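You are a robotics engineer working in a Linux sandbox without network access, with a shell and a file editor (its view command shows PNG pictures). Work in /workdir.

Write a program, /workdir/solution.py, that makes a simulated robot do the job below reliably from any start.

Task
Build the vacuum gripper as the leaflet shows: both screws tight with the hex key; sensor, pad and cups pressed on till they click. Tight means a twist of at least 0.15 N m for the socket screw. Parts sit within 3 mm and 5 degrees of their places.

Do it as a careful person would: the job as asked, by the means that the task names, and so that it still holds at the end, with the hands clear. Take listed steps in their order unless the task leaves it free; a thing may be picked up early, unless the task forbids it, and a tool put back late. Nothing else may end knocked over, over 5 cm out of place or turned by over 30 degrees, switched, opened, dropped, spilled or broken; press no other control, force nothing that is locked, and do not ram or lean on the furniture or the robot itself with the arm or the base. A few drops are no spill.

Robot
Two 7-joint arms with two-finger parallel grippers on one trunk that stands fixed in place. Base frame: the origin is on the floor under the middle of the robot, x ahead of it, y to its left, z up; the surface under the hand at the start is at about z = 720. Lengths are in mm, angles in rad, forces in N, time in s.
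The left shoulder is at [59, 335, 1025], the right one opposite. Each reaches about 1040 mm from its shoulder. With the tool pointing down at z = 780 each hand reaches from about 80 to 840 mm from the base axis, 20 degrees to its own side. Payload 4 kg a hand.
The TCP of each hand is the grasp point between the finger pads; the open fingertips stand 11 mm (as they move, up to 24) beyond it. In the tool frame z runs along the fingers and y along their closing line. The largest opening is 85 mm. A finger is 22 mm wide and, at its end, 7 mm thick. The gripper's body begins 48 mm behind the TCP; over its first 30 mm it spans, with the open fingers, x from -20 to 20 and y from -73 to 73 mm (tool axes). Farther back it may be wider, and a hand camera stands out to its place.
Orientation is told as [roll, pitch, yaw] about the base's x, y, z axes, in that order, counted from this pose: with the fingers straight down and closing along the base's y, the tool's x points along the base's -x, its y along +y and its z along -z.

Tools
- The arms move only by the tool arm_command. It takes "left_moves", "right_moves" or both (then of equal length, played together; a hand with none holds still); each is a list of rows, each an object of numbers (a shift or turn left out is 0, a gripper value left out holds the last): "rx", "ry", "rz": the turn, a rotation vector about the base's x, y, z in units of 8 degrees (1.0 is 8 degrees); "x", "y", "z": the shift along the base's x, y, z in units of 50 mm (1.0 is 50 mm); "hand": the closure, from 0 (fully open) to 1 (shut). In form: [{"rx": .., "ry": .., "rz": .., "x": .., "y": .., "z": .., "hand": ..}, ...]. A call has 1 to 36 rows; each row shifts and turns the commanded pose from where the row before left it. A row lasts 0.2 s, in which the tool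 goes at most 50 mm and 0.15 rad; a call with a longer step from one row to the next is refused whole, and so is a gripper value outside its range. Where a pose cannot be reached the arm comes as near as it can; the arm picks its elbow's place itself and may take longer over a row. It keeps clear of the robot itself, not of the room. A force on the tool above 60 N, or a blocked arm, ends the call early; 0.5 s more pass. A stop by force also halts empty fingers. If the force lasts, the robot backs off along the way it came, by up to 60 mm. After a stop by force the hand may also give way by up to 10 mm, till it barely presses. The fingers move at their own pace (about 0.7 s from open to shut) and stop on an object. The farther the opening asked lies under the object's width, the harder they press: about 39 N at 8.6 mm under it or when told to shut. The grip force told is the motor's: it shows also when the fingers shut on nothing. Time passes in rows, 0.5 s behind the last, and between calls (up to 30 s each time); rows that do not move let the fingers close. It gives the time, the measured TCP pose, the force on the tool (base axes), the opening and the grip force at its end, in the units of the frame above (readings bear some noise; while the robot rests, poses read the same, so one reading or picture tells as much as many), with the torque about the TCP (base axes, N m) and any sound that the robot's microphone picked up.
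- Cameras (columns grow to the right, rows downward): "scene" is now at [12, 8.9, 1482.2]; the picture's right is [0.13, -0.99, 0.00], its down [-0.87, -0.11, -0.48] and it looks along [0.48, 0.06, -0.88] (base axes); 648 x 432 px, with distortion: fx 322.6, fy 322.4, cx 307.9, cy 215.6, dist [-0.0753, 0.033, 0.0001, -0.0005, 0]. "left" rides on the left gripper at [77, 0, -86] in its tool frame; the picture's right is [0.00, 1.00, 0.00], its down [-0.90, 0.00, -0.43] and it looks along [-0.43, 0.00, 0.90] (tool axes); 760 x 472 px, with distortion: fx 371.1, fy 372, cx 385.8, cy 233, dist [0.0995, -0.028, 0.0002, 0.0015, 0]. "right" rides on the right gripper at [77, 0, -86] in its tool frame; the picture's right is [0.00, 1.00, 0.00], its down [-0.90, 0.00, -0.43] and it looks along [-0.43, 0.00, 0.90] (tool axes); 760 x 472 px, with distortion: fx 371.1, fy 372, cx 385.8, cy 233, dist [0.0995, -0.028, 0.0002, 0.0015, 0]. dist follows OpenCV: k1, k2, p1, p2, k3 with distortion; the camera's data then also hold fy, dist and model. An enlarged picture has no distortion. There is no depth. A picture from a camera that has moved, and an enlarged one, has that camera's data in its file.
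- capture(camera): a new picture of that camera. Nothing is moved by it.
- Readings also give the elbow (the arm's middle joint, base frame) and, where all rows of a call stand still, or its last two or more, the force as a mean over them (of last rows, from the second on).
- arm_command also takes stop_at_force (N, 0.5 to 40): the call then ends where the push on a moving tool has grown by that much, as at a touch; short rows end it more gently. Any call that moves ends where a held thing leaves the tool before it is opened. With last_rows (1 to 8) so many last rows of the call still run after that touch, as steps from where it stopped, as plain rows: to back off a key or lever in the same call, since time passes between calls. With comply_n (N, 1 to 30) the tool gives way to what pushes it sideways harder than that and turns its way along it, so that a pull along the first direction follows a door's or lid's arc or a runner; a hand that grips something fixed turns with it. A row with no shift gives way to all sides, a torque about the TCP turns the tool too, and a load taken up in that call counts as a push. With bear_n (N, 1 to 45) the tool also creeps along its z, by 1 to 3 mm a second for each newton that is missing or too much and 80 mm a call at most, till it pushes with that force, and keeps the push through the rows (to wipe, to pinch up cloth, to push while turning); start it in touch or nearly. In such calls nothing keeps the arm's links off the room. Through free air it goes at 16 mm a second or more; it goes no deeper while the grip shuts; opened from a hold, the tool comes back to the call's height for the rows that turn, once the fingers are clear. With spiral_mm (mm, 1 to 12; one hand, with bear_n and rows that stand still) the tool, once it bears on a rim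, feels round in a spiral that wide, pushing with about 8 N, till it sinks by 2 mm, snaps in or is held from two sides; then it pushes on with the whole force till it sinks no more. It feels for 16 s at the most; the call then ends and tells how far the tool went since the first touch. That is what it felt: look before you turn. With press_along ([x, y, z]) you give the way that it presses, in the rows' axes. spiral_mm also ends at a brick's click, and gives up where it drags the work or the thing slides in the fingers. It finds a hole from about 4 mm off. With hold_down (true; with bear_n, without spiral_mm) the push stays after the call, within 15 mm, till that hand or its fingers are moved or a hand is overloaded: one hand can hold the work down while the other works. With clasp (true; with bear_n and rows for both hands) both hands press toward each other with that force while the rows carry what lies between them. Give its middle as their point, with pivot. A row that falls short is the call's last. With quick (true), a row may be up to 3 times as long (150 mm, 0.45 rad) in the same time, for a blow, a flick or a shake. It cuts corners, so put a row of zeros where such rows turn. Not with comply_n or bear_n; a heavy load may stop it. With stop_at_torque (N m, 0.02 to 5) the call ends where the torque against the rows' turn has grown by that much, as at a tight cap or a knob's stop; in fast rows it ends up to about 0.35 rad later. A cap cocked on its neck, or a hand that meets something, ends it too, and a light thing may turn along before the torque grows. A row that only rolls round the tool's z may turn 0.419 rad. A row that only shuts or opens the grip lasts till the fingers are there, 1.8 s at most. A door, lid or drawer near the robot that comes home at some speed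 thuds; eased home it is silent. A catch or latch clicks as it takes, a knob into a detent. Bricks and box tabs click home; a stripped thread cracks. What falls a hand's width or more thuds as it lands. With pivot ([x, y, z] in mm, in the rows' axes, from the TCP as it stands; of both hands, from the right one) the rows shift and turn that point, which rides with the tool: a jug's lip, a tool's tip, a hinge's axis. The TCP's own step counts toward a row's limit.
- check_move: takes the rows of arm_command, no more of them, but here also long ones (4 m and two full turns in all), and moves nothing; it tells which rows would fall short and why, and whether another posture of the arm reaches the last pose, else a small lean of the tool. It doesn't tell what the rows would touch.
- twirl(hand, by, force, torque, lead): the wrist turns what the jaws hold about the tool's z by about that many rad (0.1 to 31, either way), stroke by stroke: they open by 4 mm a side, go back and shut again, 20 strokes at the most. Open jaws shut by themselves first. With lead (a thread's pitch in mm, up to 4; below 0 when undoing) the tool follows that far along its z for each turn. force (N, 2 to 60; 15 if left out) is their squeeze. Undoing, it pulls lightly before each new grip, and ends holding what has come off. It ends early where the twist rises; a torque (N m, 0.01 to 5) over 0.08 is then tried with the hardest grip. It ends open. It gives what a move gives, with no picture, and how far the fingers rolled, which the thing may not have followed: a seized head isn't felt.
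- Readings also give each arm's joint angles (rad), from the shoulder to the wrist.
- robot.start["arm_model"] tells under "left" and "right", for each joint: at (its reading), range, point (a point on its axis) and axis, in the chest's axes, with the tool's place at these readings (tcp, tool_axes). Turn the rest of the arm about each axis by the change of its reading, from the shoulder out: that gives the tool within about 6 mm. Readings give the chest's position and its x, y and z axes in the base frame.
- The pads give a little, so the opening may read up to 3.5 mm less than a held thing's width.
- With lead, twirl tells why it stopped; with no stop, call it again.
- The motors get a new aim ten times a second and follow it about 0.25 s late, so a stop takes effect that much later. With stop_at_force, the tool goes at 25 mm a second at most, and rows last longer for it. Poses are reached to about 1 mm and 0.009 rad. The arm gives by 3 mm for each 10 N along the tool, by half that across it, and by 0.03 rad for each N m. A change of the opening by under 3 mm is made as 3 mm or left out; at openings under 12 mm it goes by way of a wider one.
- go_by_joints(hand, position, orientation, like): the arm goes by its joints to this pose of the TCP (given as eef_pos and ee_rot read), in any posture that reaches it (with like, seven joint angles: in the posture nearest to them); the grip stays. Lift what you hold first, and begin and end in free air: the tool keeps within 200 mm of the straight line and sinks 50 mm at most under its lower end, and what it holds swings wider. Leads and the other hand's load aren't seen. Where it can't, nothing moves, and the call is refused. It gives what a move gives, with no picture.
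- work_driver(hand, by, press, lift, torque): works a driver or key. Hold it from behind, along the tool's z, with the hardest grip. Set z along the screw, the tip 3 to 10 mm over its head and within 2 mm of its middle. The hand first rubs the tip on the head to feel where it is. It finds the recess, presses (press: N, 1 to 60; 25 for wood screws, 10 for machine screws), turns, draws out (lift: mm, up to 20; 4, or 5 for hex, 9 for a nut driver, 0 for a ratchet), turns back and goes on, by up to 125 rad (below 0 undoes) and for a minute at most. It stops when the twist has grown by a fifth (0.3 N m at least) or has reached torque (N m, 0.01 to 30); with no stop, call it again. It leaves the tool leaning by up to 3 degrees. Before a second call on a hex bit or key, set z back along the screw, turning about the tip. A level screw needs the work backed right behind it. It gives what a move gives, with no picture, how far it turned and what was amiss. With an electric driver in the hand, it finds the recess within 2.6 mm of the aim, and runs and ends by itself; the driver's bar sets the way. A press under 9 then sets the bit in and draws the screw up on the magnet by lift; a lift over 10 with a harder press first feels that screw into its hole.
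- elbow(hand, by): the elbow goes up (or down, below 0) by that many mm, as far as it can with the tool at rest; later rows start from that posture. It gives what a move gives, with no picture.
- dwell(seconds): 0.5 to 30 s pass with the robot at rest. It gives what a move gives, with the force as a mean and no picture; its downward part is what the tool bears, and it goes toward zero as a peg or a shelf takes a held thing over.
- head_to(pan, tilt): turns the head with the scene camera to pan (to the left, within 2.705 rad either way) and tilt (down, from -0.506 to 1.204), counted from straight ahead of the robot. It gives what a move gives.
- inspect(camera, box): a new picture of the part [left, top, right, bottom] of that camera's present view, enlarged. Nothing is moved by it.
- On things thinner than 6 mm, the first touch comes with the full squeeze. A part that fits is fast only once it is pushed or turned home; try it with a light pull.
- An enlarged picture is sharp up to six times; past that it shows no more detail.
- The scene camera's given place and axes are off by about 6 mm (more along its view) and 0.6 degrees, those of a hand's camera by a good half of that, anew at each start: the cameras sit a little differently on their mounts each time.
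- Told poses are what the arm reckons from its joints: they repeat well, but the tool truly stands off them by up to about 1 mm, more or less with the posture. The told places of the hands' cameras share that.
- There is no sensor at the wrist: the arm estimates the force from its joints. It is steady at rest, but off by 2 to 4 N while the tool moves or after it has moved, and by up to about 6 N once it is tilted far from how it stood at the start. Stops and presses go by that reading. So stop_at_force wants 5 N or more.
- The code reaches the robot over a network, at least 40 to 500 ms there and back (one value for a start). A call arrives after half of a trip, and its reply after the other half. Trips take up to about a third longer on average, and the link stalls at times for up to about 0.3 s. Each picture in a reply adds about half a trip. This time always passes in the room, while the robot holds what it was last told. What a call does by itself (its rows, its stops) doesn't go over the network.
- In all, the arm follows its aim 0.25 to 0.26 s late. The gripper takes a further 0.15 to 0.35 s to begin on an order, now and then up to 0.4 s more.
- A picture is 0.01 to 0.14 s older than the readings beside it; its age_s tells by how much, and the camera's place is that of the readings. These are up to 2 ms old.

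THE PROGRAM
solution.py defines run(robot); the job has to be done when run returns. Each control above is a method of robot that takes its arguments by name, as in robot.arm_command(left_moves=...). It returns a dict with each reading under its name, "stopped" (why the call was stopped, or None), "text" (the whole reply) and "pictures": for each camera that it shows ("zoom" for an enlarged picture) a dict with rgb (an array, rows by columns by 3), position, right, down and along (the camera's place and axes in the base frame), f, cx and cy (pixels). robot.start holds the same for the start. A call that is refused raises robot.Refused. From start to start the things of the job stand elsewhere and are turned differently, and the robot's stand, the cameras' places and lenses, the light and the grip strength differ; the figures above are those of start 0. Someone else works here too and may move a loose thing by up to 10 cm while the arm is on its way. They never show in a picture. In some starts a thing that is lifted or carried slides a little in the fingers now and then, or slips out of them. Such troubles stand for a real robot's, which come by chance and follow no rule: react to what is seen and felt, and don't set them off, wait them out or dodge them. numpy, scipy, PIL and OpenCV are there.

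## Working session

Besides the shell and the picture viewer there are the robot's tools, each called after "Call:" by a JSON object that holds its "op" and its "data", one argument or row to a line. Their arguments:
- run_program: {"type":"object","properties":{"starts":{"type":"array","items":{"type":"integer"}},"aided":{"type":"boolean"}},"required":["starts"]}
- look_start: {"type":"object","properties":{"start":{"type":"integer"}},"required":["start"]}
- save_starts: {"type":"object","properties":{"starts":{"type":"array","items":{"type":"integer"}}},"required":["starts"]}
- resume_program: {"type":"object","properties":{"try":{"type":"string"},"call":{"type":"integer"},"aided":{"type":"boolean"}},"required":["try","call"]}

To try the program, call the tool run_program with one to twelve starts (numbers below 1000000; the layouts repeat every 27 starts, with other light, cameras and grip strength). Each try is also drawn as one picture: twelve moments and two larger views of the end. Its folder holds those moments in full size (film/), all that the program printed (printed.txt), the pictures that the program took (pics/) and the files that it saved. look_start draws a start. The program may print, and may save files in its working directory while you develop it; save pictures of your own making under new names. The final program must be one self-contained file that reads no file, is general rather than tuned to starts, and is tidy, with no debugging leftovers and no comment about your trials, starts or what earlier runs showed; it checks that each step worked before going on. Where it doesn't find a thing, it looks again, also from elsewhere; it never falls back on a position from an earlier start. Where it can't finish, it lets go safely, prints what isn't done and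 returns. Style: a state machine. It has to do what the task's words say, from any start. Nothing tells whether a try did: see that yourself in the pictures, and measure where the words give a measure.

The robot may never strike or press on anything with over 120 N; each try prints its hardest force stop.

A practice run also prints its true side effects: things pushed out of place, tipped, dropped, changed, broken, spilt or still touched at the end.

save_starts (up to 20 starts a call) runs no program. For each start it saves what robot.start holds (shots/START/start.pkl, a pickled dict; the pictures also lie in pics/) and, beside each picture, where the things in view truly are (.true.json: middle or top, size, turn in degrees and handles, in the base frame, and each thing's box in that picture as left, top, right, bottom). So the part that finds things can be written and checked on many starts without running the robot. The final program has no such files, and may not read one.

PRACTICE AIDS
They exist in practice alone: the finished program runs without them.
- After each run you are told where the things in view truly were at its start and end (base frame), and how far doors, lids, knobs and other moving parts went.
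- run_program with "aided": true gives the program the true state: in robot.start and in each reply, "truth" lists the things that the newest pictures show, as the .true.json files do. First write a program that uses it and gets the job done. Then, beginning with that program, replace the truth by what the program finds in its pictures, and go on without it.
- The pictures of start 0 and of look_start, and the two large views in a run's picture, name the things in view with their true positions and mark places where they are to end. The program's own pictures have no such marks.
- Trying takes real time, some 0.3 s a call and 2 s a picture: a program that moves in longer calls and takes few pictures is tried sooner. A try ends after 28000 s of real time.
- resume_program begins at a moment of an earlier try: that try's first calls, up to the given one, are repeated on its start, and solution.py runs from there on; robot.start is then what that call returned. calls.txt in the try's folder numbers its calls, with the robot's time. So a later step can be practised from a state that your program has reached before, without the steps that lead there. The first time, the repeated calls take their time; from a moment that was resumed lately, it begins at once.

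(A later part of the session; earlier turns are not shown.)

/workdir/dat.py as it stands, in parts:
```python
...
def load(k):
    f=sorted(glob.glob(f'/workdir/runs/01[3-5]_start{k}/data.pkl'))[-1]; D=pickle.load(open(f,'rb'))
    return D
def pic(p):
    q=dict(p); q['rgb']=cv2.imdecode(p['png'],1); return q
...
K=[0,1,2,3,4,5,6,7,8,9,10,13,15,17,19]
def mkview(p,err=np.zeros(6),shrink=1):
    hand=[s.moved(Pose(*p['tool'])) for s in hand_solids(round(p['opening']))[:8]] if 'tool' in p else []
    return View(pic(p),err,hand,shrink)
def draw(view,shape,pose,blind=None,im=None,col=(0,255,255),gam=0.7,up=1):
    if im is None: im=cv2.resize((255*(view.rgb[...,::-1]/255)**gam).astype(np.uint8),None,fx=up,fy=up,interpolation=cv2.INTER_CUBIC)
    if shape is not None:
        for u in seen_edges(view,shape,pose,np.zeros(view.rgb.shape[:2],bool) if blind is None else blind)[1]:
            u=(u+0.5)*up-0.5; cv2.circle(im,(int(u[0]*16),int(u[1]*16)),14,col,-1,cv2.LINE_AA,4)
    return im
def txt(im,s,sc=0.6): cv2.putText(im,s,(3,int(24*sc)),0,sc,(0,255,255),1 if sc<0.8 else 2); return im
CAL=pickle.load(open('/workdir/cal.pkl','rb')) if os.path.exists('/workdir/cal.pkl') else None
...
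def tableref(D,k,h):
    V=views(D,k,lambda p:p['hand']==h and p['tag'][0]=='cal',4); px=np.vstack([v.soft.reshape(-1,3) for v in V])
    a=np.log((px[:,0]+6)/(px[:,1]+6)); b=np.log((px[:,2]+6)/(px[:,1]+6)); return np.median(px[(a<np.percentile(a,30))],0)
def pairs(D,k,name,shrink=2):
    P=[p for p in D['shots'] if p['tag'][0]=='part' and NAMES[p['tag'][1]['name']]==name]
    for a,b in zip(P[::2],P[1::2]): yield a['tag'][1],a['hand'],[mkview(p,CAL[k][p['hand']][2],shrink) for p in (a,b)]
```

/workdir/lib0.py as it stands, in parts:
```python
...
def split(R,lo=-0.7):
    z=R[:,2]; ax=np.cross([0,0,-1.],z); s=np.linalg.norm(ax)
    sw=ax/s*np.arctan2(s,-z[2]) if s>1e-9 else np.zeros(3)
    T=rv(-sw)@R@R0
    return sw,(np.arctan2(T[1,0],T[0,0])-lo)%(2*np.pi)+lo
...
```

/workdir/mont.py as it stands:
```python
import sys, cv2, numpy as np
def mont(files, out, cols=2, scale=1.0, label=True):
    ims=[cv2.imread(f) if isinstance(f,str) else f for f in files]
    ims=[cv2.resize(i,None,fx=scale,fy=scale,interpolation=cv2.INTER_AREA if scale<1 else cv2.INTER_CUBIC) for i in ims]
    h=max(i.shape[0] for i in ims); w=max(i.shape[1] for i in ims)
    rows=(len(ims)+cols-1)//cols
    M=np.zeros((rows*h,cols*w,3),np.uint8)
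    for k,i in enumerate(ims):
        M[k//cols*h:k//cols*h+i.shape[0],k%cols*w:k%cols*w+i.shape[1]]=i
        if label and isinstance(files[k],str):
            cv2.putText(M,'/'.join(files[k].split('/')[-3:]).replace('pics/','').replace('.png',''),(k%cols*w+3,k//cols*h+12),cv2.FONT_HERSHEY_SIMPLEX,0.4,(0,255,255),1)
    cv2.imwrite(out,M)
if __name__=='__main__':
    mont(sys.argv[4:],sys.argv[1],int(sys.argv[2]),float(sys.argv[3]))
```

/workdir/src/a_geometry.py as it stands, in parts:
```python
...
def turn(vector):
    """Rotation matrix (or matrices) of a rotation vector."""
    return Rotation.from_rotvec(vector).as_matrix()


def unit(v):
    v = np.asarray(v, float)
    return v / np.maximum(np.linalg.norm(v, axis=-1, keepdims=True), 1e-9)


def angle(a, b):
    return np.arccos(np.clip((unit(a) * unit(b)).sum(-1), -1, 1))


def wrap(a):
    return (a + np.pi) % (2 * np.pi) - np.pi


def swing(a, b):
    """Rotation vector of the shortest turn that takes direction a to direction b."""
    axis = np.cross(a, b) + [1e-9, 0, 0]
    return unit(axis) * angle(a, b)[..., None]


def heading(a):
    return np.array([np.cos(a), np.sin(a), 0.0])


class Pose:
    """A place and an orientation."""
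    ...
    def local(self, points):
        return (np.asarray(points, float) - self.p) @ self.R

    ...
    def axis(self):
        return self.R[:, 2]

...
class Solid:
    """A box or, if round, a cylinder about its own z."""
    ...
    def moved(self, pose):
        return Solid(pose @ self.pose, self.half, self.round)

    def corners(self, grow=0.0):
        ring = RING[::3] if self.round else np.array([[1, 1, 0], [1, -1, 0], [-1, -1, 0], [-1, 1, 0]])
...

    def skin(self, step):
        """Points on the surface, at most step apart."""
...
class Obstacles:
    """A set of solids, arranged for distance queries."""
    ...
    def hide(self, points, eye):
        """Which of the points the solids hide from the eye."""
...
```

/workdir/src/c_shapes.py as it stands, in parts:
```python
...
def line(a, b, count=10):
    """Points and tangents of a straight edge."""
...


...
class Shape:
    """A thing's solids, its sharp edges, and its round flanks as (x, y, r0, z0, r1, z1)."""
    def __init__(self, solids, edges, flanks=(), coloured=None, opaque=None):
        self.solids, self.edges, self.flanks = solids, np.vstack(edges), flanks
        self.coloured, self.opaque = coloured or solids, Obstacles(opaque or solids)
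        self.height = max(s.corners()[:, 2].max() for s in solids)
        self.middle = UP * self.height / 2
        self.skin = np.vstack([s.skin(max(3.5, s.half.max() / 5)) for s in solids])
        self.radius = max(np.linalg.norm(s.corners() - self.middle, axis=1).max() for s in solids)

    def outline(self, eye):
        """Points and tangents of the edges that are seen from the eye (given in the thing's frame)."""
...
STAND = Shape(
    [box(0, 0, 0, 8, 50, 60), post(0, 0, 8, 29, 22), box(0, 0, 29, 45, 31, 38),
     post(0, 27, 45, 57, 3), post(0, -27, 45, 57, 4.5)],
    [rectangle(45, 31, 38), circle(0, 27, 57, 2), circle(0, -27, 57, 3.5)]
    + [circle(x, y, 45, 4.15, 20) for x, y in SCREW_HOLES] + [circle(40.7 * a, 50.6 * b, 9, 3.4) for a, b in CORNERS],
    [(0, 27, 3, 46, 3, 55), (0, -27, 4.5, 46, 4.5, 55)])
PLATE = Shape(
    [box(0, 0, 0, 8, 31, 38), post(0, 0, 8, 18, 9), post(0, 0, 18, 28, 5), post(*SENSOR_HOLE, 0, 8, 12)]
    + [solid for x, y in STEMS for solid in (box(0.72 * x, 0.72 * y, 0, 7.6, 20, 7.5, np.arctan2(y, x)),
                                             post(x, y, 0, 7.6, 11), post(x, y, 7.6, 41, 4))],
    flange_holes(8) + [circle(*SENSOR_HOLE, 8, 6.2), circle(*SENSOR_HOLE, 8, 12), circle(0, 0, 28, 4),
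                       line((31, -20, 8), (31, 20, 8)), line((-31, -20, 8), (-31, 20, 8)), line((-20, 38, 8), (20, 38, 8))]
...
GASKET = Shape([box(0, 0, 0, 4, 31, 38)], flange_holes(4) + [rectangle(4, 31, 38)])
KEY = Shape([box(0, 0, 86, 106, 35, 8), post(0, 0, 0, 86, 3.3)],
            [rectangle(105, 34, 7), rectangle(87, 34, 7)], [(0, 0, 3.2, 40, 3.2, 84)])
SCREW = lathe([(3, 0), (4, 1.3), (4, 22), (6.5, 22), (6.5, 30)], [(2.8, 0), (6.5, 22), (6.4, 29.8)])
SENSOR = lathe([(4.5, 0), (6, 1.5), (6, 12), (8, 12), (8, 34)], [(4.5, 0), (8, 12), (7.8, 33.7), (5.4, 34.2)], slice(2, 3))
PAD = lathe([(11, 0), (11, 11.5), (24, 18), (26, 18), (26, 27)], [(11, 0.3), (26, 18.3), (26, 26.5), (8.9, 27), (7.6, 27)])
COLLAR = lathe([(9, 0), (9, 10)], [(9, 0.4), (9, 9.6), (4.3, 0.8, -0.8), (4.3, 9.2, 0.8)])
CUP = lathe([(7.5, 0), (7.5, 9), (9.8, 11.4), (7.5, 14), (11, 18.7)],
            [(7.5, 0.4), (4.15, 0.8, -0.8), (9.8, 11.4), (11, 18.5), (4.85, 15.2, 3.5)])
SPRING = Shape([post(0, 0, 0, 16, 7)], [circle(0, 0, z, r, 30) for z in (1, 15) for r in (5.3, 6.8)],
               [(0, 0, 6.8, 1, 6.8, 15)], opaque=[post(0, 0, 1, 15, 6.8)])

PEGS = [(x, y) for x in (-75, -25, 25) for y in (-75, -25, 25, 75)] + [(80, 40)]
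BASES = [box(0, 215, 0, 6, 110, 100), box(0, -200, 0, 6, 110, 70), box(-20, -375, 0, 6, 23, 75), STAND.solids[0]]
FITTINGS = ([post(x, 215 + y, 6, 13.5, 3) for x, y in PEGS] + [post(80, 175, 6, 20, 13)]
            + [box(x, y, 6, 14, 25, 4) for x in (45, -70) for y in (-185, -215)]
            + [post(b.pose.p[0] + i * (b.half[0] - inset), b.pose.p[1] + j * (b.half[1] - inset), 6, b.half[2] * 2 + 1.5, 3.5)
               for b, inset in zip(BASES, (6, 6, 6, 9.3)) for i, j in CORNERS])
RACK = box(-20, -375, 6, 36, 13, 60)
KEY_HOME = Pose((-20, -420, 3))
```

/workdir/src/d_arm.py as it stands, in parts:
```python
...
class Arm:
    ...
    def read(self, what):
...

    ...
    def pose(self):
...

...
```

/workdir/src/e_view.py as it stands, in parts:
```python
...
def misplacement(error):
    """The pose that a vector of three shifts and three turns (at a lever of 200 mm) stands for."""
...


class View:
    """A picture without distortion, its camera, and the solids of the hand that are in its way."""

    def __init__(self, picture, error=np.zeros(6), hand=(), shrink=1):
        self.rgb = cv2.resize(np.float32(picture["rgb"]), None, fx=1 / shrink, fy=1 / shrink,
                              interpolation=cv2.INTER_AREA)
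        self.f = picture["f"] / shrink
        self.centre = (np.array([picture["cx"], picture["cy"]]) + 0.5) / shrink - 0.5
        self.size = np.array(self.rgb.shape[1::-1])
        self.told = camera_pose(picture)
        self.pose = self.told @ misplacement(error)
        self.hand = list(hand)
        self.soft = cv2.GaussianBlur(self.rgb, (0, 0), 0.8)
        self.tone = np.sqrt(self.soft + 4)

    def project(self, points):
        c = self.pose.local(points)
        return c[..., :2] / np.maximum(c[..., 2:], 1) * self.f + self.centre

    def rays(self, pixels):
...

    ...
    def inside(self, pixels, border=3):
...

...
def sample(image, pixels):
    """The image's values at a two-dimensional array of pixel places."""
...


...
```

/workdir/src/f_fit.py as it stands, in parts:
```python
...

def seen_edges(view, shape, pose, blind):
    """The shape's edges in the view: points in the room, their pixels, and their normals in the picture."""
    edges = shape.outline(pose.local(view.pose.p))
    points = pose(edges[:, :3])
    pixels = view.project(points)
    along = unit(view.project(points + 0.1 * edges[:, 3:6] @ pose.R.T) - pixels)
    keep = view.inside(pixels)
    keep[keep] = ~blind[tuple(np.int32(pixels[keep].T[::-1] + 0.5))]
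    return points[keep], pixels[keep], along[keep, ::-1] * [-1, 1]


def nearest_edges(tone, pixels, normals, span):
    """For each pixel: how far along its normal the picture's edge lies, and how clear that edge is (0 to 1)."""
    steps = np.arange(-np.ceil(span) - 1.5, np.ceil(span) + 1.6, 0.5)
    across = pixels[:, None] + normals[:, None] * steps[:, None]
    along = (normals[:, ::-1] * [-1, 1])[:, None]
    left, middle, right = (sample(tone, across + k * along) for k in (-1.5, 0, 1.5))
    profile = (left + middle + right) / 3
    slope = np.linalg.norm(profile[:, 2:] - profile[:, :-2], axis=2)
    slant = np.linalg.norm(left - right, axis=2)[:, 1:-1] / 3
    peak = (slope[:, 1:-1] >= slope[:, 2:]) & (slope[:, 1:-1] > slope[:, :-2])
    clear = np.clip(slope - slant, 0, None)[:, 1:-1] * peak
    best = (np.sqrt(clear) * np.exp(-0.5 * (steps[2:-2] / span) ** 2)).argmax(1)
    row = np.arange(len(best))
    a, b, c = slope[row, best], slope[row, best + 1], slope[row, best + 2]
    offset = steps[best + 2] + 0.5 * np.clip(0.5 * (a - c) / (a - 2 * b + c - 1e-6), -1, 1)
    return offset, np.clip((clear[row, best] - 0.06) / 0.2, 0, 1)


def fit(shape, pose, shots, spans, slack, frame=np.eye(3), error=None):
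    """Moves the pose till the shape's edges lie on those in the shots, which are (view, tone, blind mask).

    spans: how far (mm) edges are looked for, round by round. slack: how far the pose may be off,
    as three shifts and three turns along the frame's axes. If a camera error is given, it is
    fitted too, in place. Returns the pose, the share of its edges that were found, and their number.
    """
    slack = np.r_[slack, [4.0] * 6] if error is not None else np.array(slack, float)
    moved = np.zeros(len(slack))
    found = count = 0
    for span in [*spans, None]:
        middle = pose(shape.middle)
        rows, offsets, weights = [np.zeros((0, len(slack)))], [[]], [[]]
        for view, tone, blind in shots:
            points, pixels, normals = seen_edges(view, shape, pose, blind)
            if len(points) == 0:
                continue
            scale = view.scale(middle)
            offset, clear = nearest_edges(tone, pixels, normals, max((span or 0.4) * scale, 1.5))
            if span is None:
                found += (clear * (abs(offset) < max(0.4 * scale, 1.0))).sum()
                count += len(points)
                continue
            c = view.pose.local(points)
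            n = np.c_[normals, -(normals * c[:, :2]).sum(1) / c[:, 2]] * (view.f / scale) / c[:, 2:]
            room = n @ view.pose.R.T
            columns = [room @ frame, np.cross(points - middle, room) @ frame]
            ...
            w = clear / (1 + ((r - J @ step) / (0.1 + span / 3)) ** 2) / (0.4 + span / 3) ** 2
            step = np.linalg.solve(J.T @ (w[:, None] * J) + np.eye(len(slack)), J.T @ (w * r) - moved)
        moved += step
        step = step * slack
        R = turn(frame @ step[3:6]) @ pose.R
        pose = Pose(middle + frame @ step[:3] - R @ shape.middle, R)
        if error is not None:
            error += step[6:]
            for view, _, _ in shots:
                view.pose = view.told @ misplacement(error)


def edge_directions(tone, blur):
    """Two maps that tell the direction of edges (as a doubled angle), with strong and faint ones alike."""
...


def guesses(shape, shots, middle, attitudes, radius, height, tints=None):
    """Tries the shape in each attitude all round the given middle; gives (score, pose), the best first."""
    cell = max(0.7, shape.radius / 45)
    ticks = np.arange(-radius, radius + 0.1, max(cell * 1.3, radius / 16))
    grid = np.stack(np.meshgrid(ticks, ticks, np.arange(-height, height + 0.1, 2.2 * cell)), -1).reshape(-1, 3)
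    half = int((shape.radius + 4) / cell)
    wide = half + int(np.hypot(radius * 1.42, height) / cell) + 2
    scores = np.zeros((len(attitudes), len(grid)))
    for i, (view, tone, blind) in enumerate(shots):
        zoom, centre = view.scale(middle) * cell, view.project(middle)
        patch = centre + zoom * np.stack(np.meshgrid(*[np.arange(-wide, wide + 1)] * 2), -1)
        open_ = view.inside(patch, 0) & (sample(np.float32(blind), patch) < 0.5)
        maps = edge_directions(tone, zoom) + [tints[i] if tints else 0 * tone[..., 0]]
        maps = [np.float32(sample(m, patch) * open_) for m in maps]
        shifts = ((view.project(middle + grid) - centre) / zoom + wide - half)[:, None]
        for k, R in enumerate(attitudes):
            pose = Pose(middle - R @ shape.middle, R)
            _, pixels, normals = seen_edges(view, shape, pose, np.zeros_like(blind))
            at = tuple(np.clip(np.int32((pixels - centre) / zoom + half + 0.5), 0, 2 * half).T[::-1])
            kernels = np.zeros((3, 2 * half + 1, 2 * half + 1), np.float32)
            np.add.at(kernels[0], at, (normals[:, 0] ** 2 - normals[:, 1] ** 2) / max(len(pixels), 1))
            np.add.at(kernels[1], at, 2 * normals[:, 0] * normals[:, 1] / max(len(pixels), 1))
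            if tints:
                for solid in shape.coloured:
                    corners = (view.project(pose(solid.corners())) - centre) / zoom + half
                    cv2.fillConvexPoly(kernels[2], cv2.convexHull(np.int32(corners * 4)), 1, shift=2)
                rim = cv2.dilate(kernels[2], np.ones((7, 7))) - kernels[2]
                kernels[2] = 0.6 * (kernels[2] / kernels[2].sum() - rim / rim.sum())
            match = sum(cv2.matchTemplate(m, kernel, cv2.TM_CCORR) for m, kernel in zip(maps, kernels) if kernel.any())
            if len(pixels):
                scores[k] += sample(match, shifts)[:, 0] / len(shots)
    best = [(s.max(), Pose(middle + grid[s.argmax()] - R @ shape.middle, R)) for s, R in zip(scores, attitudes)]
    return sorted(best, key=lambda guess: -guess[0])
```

View /workdir/v/a.png

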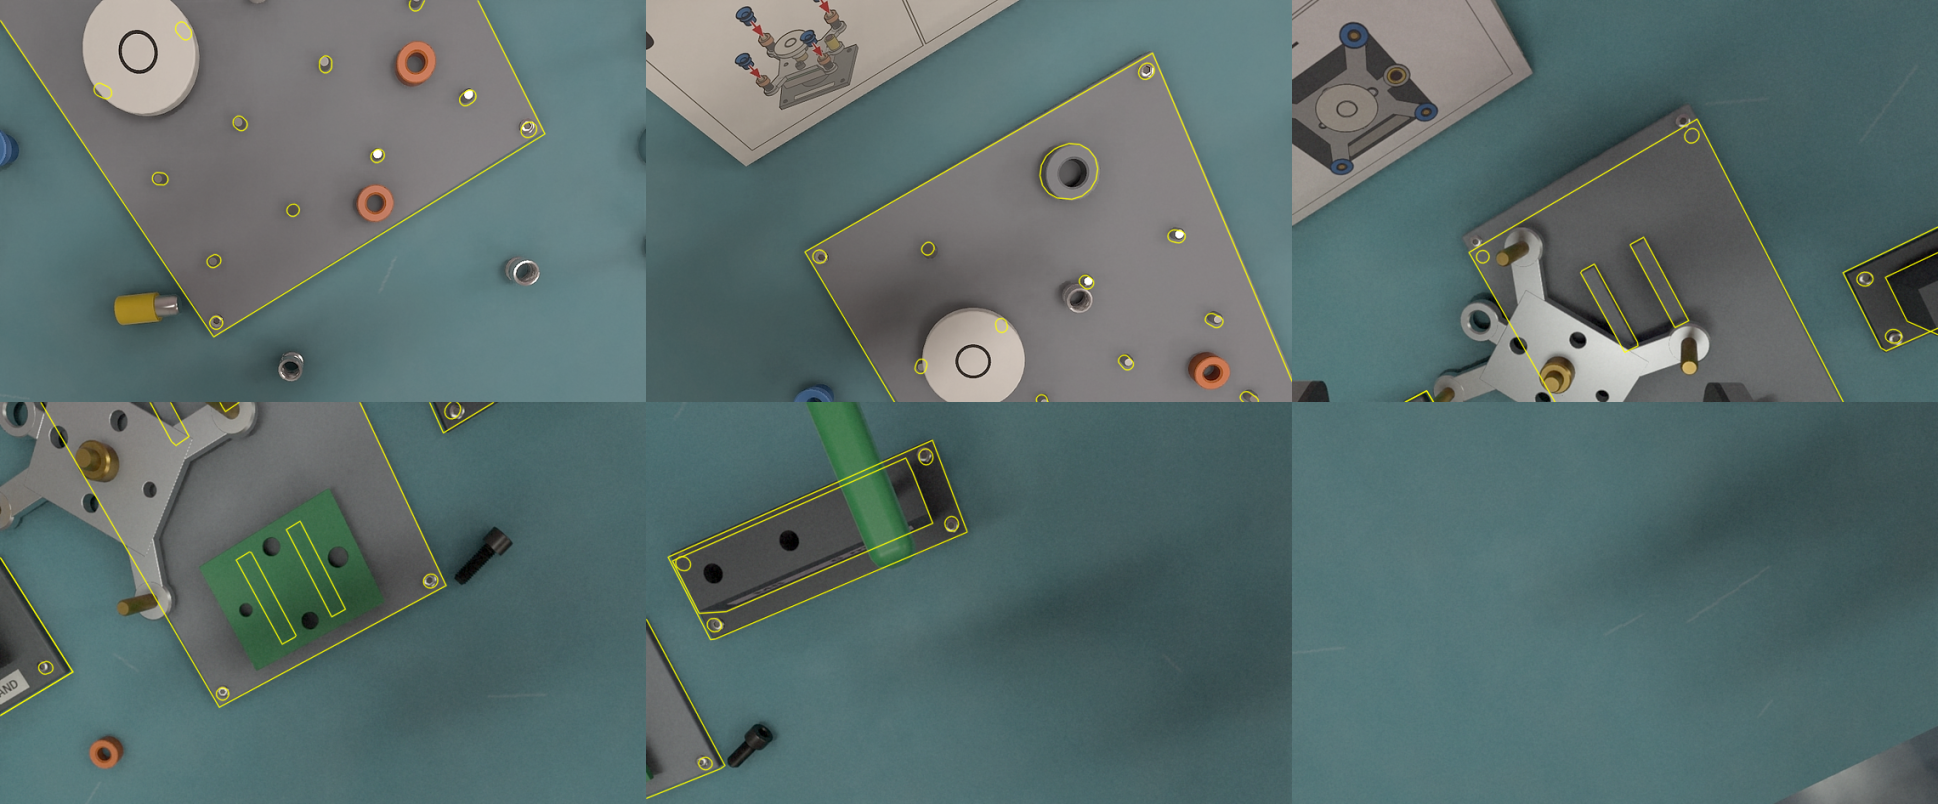

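View /workdir/v/b.png

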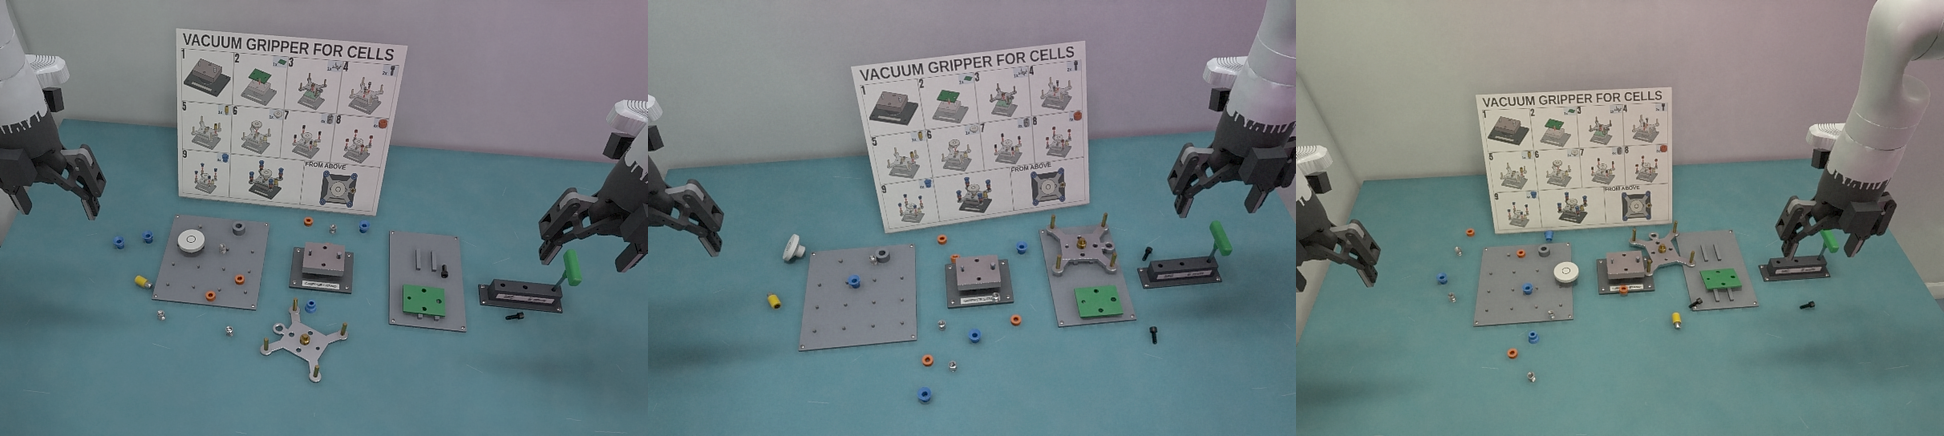

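```bash
cd /workdir && cat > t8.py <<'EOF'
from dat import *
res=0.5; X,Y=np.meshgrid(np.arange(135,-125,-res),np.arange(330,-465,-res),indexing='ij')
acc=[]
for k in K:
    D=load(k); best=np.full(X.shape,1e9); im=np.zeros(X.shape+(3,),np.uint8)
    for p in D['shots']:
        if p['tag'][0]!='survey': continue
        v=mkview(p,CAL[k][p['hand']][2]); S=CAL[k][p['hand']][0]; z=np.where((abs(Y+200)<22)&(X<85)&(X>-103),14,7)
        P=np.stack([X,Y,z],-1)+S; u=v.project(P); d=np.hypot(*(P-v.pose.p)[...,:2].transpose(2,0,1)); ok=v.inside(u)&(d<best)
        im[ok]=np.clip(sample(v.rgb,u)[ok]*1.5,0,255); best[ok]=d[ok]
    acc.append(im)
M=np.median(acc,0).astype(np.uint8)[...,::-1].copy()
for x in range(-120,131,10):
    r=int((135-x)/res)
    for c in(0,900,1230): cv2.line(M,(c,r),(c+6,r),(0,255,255)); cv2.putText(M,str(x),(c+7,r+3),0,0.3,(0,255,255))
for y in range(-460,331,10):
    c=int((330-y)/res); cv2.line(M,(c,0),(c,6),(0,255,255)); cv2.line(M,(c,514),(c,520),(0,255,255))
    if y%20==0: cv2.putText(M,str(y),(c-10,16),0,0.3,(0,255,255))
for s in BASES+FITTINGS:
    c=s.corners(); cv2.polylines(M,[cv2.convexHull(np.int32(np.c_[(330-c[:,1])/res,(135-c[:,0])/res]*8))],True,(0,0,255),1,cv2.LINE_AA,3)
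cv2.imwrite('v/a.png',M)
# leaflet corners from scene zooms
from scipy.optimize import least_squares
for k,C in ((0,[(179,196),(377,215),(176,28),(408,46)]),(4,[(236,233),(441,203),(203,66),(437,41)]),(19,[(196,234),(376,226),(180,95),(376,87)])):
    D=load(k); v=mkview(D['shots'][1])
    def r(x):
        P=Pose((x[0],x[1],720),turn(UP*x[2])@turn([0,x[3],0])); return (v.project(P([(0,x[4],0),(0,-x[4],0),(0,x[4],x[5]),(0,-x[4],x[5])]))-C).ravel()
    o=least_squares(r,[800,0,0,.5,190,300]); print(k,np.round(o.x-[*D['S'][:2],0,0,0,0],2),np.round(o.fun,1))
EOF
python3 t8.py
```

```text
0 [159.5  105.9   -0.     0.52 209.11 297.37] [-0.2 -0.  -0.4 -0.   0.2  0.4  0.4 -0.3]
4 [ 1.6716e+02 -3.5160e+01  9.0000e-02  5.3000e-01  2.1317e+02  3.0382e+02] [ 0.4 -0.4  0.2  0.3 -0.4  0.1 -0.1 -0. ]
19 [ 1.5132e+02  8.3620e+01 -3.0000e-02  6.0000e-01  2.1401e+02  3.0570e+02] [ 0.3  0.1  0.5 -0.1 -0.3 -0.7 -0.5  0.8]
```

View /workdir/v/a.png

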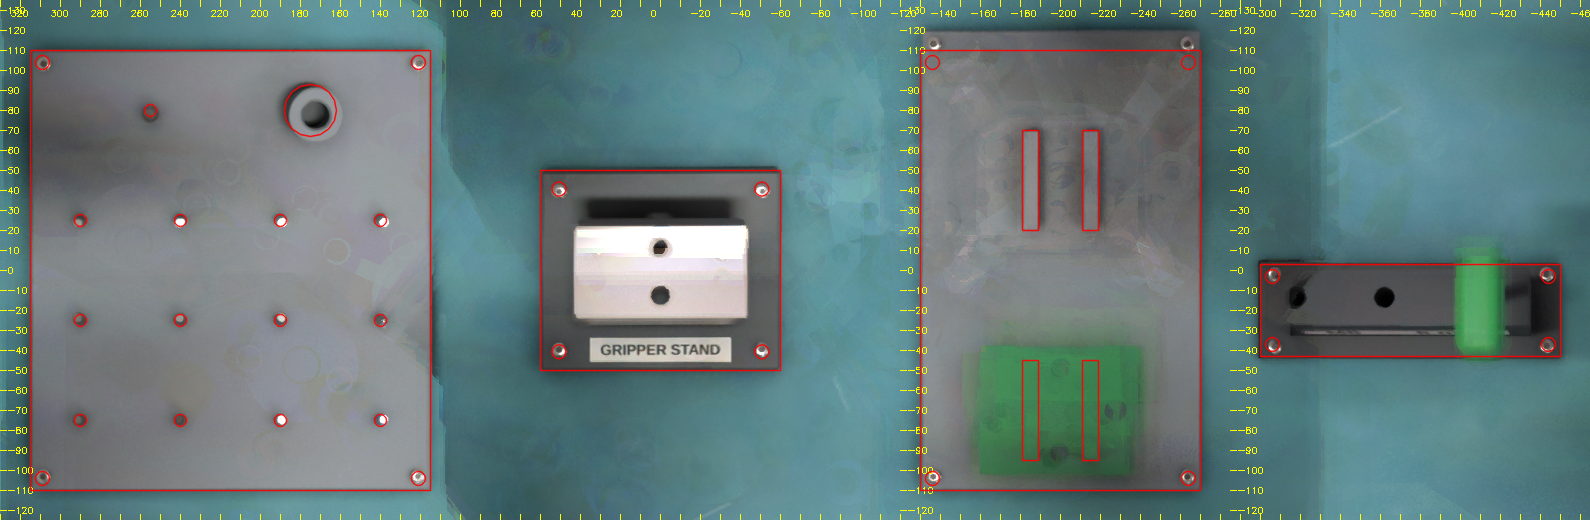

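```bash
cd /workdir && python3 - <<'EOF'
s=open('src/c_shapes.py').read()
s=s.replace("box(0, -200, 0, 6, 110, 70)","box(5, -200, 0, 6, 115, 70)")
s=s.replace("PEGS = [","LEAFLET = Shape([box(0, 0, 0, 297, 0.3, 210)],\n                [line((0, a, b), (0, c, d), 25) for a, b, c, d in\n                 ((-210, 0, 210, 0), (210, 0, 210, 297), (210, 297, -210, 297), (-210, 297, -210, 0))])\n\nPEGS = [")
s=s.replace("KEY_HOME =","STAND_LABEL = box(-40, 0, 8, 8.1, 6.5, 36)\nKEY_HOME =")
open('src/c_shapes.py','w').write(s)

s=open('src/e_view.py').read()
s=s.replace('''    """A picture without distortion, its camera, and the solids of the hand that are in its way."""

    def __init__(self, picture, error=np.zeros(6), hand=(), shrink=1):''','''    """A picture without distortion, with its camera and the hand's solids.

    table is the table's colour as this camera shows it; all colours are judged against it.
    """

    def __init__(self, picture, error=np.zeros(6), hand=(), shrink=1, table=np.full(3, 100.0)):''')
s=s.replace('''        self.hand = list(hand)
        self.soft = cv2.GaussianBlur(self.rgb, (0, 0), 0.8)
        self.tone = np.sqrt(self.soft + 4)
''','''        self.hand = list(hand)
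        self.soft = cv2.GaussianBlur(self.rgb, (0, 0), 0.8)
        self.tone = np.sqrt(self.soft * 100 / table[1] + 4)
        red, self.light, blue = np.float32(np.log(self.soft + 6) - np.log(table + 6)).transpose(2, 0, 1)
        self.redness, self.blueness = red - self.light, blue - self.light
''')
open('src/e_view.py','w').write(s)

s=open('src/f_fit.py').read()
a=s.index("def seen_edges"); b=s.index("def nearest_edges")
s=s[:a]+'''class Shot:
    """A view that is made ready for one thing near a given place.

    tint tells for each pixel how much it looks like that thing; screens are solids that may hide it.
    """

    def __init__(self, view, place, radius, tint=None, screens=(), tint_edges=0.0):
        self.view, self.tint = view, tint
        self.tone = np.dstack([view.tone, tint * tint_edges]).astype(np.float32) if tint_edges else view.tone
        way = place + np.linspace(0, 1, 30)[:, None] * (view.pose.p - place)
        fingers = [Solid(s.pose, s.half + 0.9, s.round) for s in view.hand]
        screens = [s for s in [*screens, *fingers] if Obstacles([s]).gap(way, radius + 9) < radius + 8]
        self.screens = Obstacles(screens) if screens else None

    def shows(self, points):
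        shown = self.view.inside(self.view.project(points))
        return shown & ~self.screens.hide(points, self.view.pose.p) if self.screens else shown

    def edges(self, shape, pose):
        """The shape's edges in the view: points in the room, their pixels, and their normals in the picture."""
        edges = shape.outline(pose.local(self.view.pose.p))
        edges = edges[self.shows(pose(edges[:, :3]))]
        points = pose(edges[:, :3])
        pixels = self.view.project(points)
        along = unit(self.view.project(points + 0.1 * edges[:, 3:6] @ pose.R.T) - pixels)
        return points, pixels, along[:, ::-1] * [-1, 1]

    def tinted(self, shape, pose):
        """How much the picture looks like the thing where its coloured body should show (None if hidden)."""
        points = pose(shape.core)
        points = points[self.shows(points)]
        return float(sample(self.tint, self.view.project(points)[None]).mean()) if len(points) > 5 else None


'''+s[b:]
s=s.replace("lie on those in the shots, which are (view, tone, blind mask).","lie on those in the shots.")
s=s.replace('''        for view, tone, blind in shots:
            points, pixels, normals = seen_edges(view, shape, pose, blind)
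            if len(points) == 0:
                continue
            scale = view.scale(middle)
            offset, clear = nearest_edges(tone,''','''        for shot in shots:
            points, pixels, normals = shot.edges(shape, pose)
            if len(points) == 0:
                continue
            view, scale = shot.view, shot.view.scale(middle)
            offset, clear = nearest_edges(shot.tone,''')
s=s.replace('''            for view, _, _ in shots:
                view.pose = view.told @ misplacement(error)''','''            for shot in shots:
                shot.view.pose = shot.view.told @ misplacement(error)''')
s=s.replace("attitudes, radius, height, tints=None):","attitudes, radius, height):")
s=s.replace('''    for i, (view, tone, blind) in enumerate(shots):
        zoom, centre = view.scale(middle) * cell, view.project(middle)
        patch = centre + zoom * np.stack(np.meshgrid(*[np.arange(-wide, wide + 1)] * 2), -1)
        open_ = view.inside(patch, 0) & (sample(np.float32(blind), patch) < 0.5)
        maps = edge_directions(tone, zoom) + [tints[i] if tints else 0 * tone[..., 0]]
        maps = [np.float32(sample(m, patch) * open_) for m in maps]
''','''    for shot in shots:
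        view = shot.view
        zoom, centre = view.scale(middle) * cell, view.project(middle)
        patch = centre + zoom * np.stack(np.meshgrid(*[np.arange(-wide, wide + 1)] * 2), -1)
        nearer = np.linalg.norm(middle - view.pose.p) - shape.middle[2]
        shown = shot.shows((view.pose.p + view.rays(patch) * nearer).reshape(-1, 3)).reshape(patch.shape[:2])
        maps = edge_directions(shot.tone, zoom) + ([] if shot.tint is None else [shot.tint])
        maps = [np.float32(sample(m, patch) * shown) for m in maps]
''')
s=s.replace('''            _, pixels, normals = seen_edges(view, shape, pose, np.zeros_like(blind))
''','''            edges = shape.outline(pose.local(view.pose.p))
            pixels = view.project(pose(edges[:, :3]))
            along = unit(view.project(pose(edges[:, :3] + 0.1 * edges[:, 3:6])) - pixels)
''')
s=s.replace("(normals[:, 0] ** 2 - normals[:, 1] ** 2) / max(len(pixels), 1)","(along[:, 1] ** 2 - along[:, 0] ** 2) / len(pixels)")
s=s.replace("2 * normals[:, 0] * normals[:, 1] / max(len(pixels), 1)","-2 * along[:, 0] * along[:, 1] / len(pixels)")
s=s.replace("            if tints:\n","            if shot.tint is not None:\n")
s=s.replace(''' for m, kernel in zip(maps, kernels) if kernel.any())
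            if len(pixels):
                scores[k] +=''',''' for m, kernel in zip(maps, kernels))
            scores[k] +=''')
open('src/f_fit.py','w').write(s)
s=open('src/c_shapes.py').read()
s=s.replace("        self.radius = max(","        self.core = np.vstack([Solid(s.pose, s.half * 0.8, s.round).skin(max(3.0, s.half.max() / 3)) for s in self.coloured])\n        self.radius = max(")
open('src/c_shapes.py','w').write(s)
EOF
cat > src/g_kinds.py <<'EOF'
# ---------------------------------------------------------------------------------------------
# The kinds of loose things: how they look and how they may lie
# ---------------------------------------------------------------------------------------------

def ramp(x, none, full):
    return np.clip((x - none) / (full - none), 0, 1)


def blurred(image, sigma):
    return cv2.GaussianBlur(image, (0, 0), sigma)


def orange(view, scale):
    return ramp(view.redness, 0.7, 0.95) * ramp(view.redness + 0.35 * view.blueness, 0.55, 0.7)


def yellow(view, scale):
    return ramp(view.blueness, -0.35, -0.8) * ramp(view.redness, 0.25, 0.4) * ramp(view.redness, 0.72, 0.65)


def brass(view, scale):
    return ramp(view.blueness, -0.3, -0.5) * ramp(view.redness, 0.55, 0.65) * ramp(view.redness, 1.0, 0.9)


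def blue(view, scale):
    return ramp(view.blueness, 0.12, 0.3) * ramp(view.redness, 0.35, 0.15)


def green(view, scale):
    return ramp(view.blueness, -0.15, -0.35) * ramp(view.redness, 0.2, 0.0)


def black(view, scale):
    return ramp(view.light, -0.9, -1.4) * ramp(view.redness, 0.85, 0.7) * ramp(view.blueness, 0.3, 0.15)


def white(view, scale):
    """Grey, and lighter than what lies round it."""
    small = cv2.resize(view.light, None, fx=0.5 / scale, fy=0.5 / scale, interpolation=cv2.INTER_AREA)
    ground = cv2.resize(cv2.morphologyEx(small, cv2.MORPH_OPEN, np.ones((29, 29))), tuple(view.size))
    grey = ramp(abs(view.redness - 0.42), 0.25, 0.12) * ramp(view.blueness, -0.35, -0.2)
    return grey * ramp(view.light - ground, 0.15, 0.35) * ramp(view.light, -0.2, 0.0)


def wiry(view, scale):
    """Full of fine bright and dark lines, as a coil of steel wire is."""
    fine = abs(view.light - blurred(view.light, 0.8 * scale))
    return ramp(blurred(np.minimum(fine, 0.12), 0.8 * scale), 0.02, 0.055)


def attitudes(tilts, step):
    """Orientations of a round thing whose axis is tilted by these angles toward all sides."""
    return [turn(t * heading(a)) for t in tilts
            for a in np.linspace(0, 2 * np.pi, max(1, int(2 * np.pi * np.sin(t) / step)), endpoint=False)]


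def yaws(step, span=np.pi, first=np.eye(3)):
    return [turn(UP * a) @ first for a in np.arange(-span, span, step)]


ANY_WAY = attitudes(np.linspace(0, np.pi, 11), 0.3)
UPRIGHT = [np.eye(3)]


class Kind:
    """A kind of loose thing.

    lies: sets of orientations to try, the likelier set first. patch: the least and the most
    area (mm2) of its colour. proof: the share of its edges that a true sighting shows at least.
    """

    def __init__(self, name, shape, colour, lies, patch, proof, tint_edges=4.0, round_=True):
        self.name, self.shape, self.colour, self.lies = name, shape, colour, lies
        self.patch, self.proof, self.tint_edges, self.round = patch, proof, tint_edges, round_

    def shots(self, views, place, screens):
        return [Shot(v, place, self.shape.radius + 10, np.float32(self.colour(v, v.scale(place))), screens, self.tint_edges)
                for v in views]


KINDS = {kind.name: kind for kind in (
    Kind("plate", PLATE, brass, [yaws(0.07)], (60, 1500), 0.4, 0.0, False),
    Kind("gasket", GASKET, green, [yaws(0.08)], (1800, 9000), 0.45, round_=False),
    Kind("key", KEY, green, [yaws(0.15, np.pi / 2), yaws(0.1, first=turn([1.65, 0, 0]))], (500, 3500), 0.3, round_=False),
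    Kind("pad", PAD, white, [UPRIGHT, ANY_WAY], (500, 3600), 0.45, 0.0),
    Kind("sensor", SENSOR, yellow, [ANY_WAY], (70, 900), 0.4),
    Kind("screw", SCREW, black, [attitudes([1.1, 1.42, 1.75], 0.22), ANY_WAY], (70, 700), 0.4, 0.0),
    Kind("collar", COLLAR, orange, [UPRIGHT, attitudes([0.25, 0.5, 0.8, 1.2, 1.57], 0.3)], (50, 1200), 0.45),
    Kind("cup", CUP, blue, [attitudes([0, np.pi], 1), ANY_WAY], (60, 1600), 0.45),
    Kind("spring", SPRING, wiry, [UPRIGHT, attitudes([0.4, 1.57], 0.25)], (45, 700), 0.35, 0.0))}

SPANS = [2.0, 1.4, 1.0, 0.7, 0.5]


def merit(kind, pose, shots):
    """How well the shots bear out a thing of this kind at this pose, from 0 to 1."""
    _, share, count = fit(kind.shape, pose, shots, [], [0] * 6)
    tints = [t for t in (shot.tinted(kind.shape, pose) for shot in shots) if t is not None]
    return share * min(1.0, count / 40) * min(1.0, 1.3 * np.mean(tints or [0]))


def recognise(kind, views, place, screens, ground):
    """The pose of a thing of this kind near the place, and its merit."""
    shape, shots = kind.shape, kind.shots(views, place, screens)
    big = shape.radius > 45
    best = (None, 0.0)
    for lies in kind.lies:
        for _, pose in guesses(shape, shots, place, lies, 30 if big else 12, 14 if big else 9)[:5]:
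            pose = fit(shape, pose, shots, [4, 3] * big + SPANS, [3, 3, 3, 0.15, 0.15, 0.15])[0]
            for pose in (pose, rested(kind, pose, shots, ground)):
                value = merit(kind, pose, shots) * float(ramp(abs(ground.gap(pose(shape.skin)) - 0.5), 12, 1.8))
                best = max(best, (pose, value * (1.06 if min(pose.tilt, np.pi - pose.tilt) < 1e-6 else 1)), key=lambda b: b[1])
        if best[1] > kind.proof + 0.3:
            break
    return best


def rested(kind, pose, shots, ground):
    """The pose as it is if the thing stands flat on what lies under it, given that it nearly does."""
    shape, level = kind.shape, UP * np.sign(pose.axis[2])
    if angle(pose.axis, level) > 0.35:
        return pose
    R = turn(swing(pose.axis, level)) @ pose.R
    flat = Pose(pose(shape.middle) - R @ shape.middle + 3 * UP, R)
    flat = flat + -UP * ground.gap(flat(shape.skin))
    return fit(shape, flat, shots, SPANS[1:], [3, 3, 0, 0, 0, 0.1])[0]


EOF
python3 - <<'EOF'
s=open('/workdir/dat.py').read()
s=s.replace("def mkview(p,err=np.zeros(6),shrink=1):","def mkview(p,err=np.zeros(6),shrink=1,table=np.full(3,100.)):").replace("View(pic(p),err,hand,shrink)","View(pic(p),err,hand,shrink,table)")
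s=s.replace("seen_edges(view,shape,pose,np.zeros(view.rgb.shape[:2],bool) if blind is None else blind)[1]","Shot(view,pose.p,shape.radius).edges(shape,pose)[1]")
s=s.replace("[mkview(p,CAL[k][p['hand']][2],shrink) for p in (a,b)]","[mkview(p,CAL[k][p['hand']][2],shrink,REF[k,p['hand']]) for p in (a,b)]")
s+='''
if os.path.exists('/workdir/ref.pkl'): REF=pickle.load(open('/workdir/ref.pkl','rb'))
else:
    REF={(k,h):tableref(D,k,h) for k in K for D in [load(k)] for h in('left','right')}; pickle.dump(REF,open('/workdir/ref.pkl','wb'))
def fixed(k,h):
    S=Pose(CAL[k][h][0]); tall=[s.moved(S) for s in STAND.solids[1:]+[RACK]]
    return tall,tall+[s.moved(S) for s in BASES+FITTINGS+[box(0,0,-50,0,900,900)]]
'''
open('/workdir/dat.py','w').write(s)
EOF
cat > t9.py <<'EOF'
from dat import *
import sys
from multiprocessing import Pool
def one(k):
    D=load(k); out=[]
    for name in sys.argv[1].split(','):
        kind=KINDS[name]
        for T,h,V in pairs(D,k,name,1 if name in('plate','gasket') else 2):
            tall,allf=fixed(k,h); c=np.array(T['centre']); t0=time.time(); rs=np.random.RandomState(k)
            P,m=recognise(kind,V,c+rs.uniform(-4,4,3),tall,Obstacles(allf))
            if P is None: out.append((name,k,T,np.zeros(3),0,0,0,None)); continue
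            e=P(kind.shape.middle+([0,-2,0] if name=='plate' else [0,0,0]))-c; tl=np.degrees(P.tilt)
            if name in('collar','spring'): tl=min(tl,180-tl); T['tilt']=min(T['tilt'],180-T['tilt'])
            te=tl-T['tilt']
            if not kind.round: te=max(te,np.degrees(wrap(P.yaw-np.radians(T['yaw']+90))),key=abs)
            im=np.hstack([cv2.resize(draw(v,kind.shape,P,up=2 if v.size[0]<400 else 1)[36:436,180:580],(300,300),interpolation=cv2.INTER_AREA) for v in V])
            out.append((name,k,T,e,te,m,time.time()-t0,txt(im,f'{k} {name} {np.round(e,1)} {te:.0f} m{m:.2f}',.5)))
    return out
R=sum(Pool(2).map(one,K),[]); bad=[]
for name in sys.argv[1].split(','):
    r=[x for x in R if x[0]==name]; e=np.array([x[3] for x in r]); m=np.array([x[5] for x in r])
    print(name,len(r),'mean',np.round(e.mean(0),2),'std',np.round(e.std(0),2),'max',np.round(abs(e).max(0),1),'tilt max',round(max(abs(x[4]) for x in r)),'merit',np.round(np.percentile(m,[0,10,50,100]),2),'t',round(np.mean([x[6] for x in r]),1))
    bad+=[x for x in r if abs(x[3]).max()>2.2 or abs(x[4])>6 or x[5]<KINDS[name].proof+.08]
for x in bad: print(x[0],x[1],x[2]['centre'],x[2]['tilt'],np.round(x[3],1),round(x[4]),round(x[5],2))
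if bad: mont([x[7] for x in bad if x[7] is not None][:12],'v/a.png',3,1)
EOF
time python3 t9.py cup,collar,sensor,screw,pad,spring,plate,gasket
```

```text
multiprocessing.pool.RemoteTraceback: 
"""
Traceback (most recent call last):
  File "/workdir/t9.py", line 10, in one
    P,m=recognise(kind,V,c+rs.uniform(-4,4,3),tall,Obstacles(allf))
        ~~~~~~~~~^^^^^^^^^^^^^^^^^^^^^^^^^^^^^^^^^^^^^^^^^^^^^^^^^^
  File "/workdir/src/g_kinds.py", line 109, in recognise
    pose = fit(shape, pose, shots, [4, 3] * big + SPANS, [3, 3, 3, 0.15, 0.15, 0.15])[0]
                                   ~~~~~~~^~~~~
TypeError: can't multiply sequence by non-int of type 'numpy.bool'
"""

The above exception was the direct cause of the following exception:

Traceback (most recent call last):
  File "/workdir/t9.py", line 19, in <module>
    R=sum(Pool(2).map(one,K),[]); bad=[]
          ~~~~~~~~~~~^^^^^^^
TypeError: can't multiply sequence by non-int of type 'numpy.bool'

real	0m2.510s
user	0m2.498s
sys	0m0.351s
```

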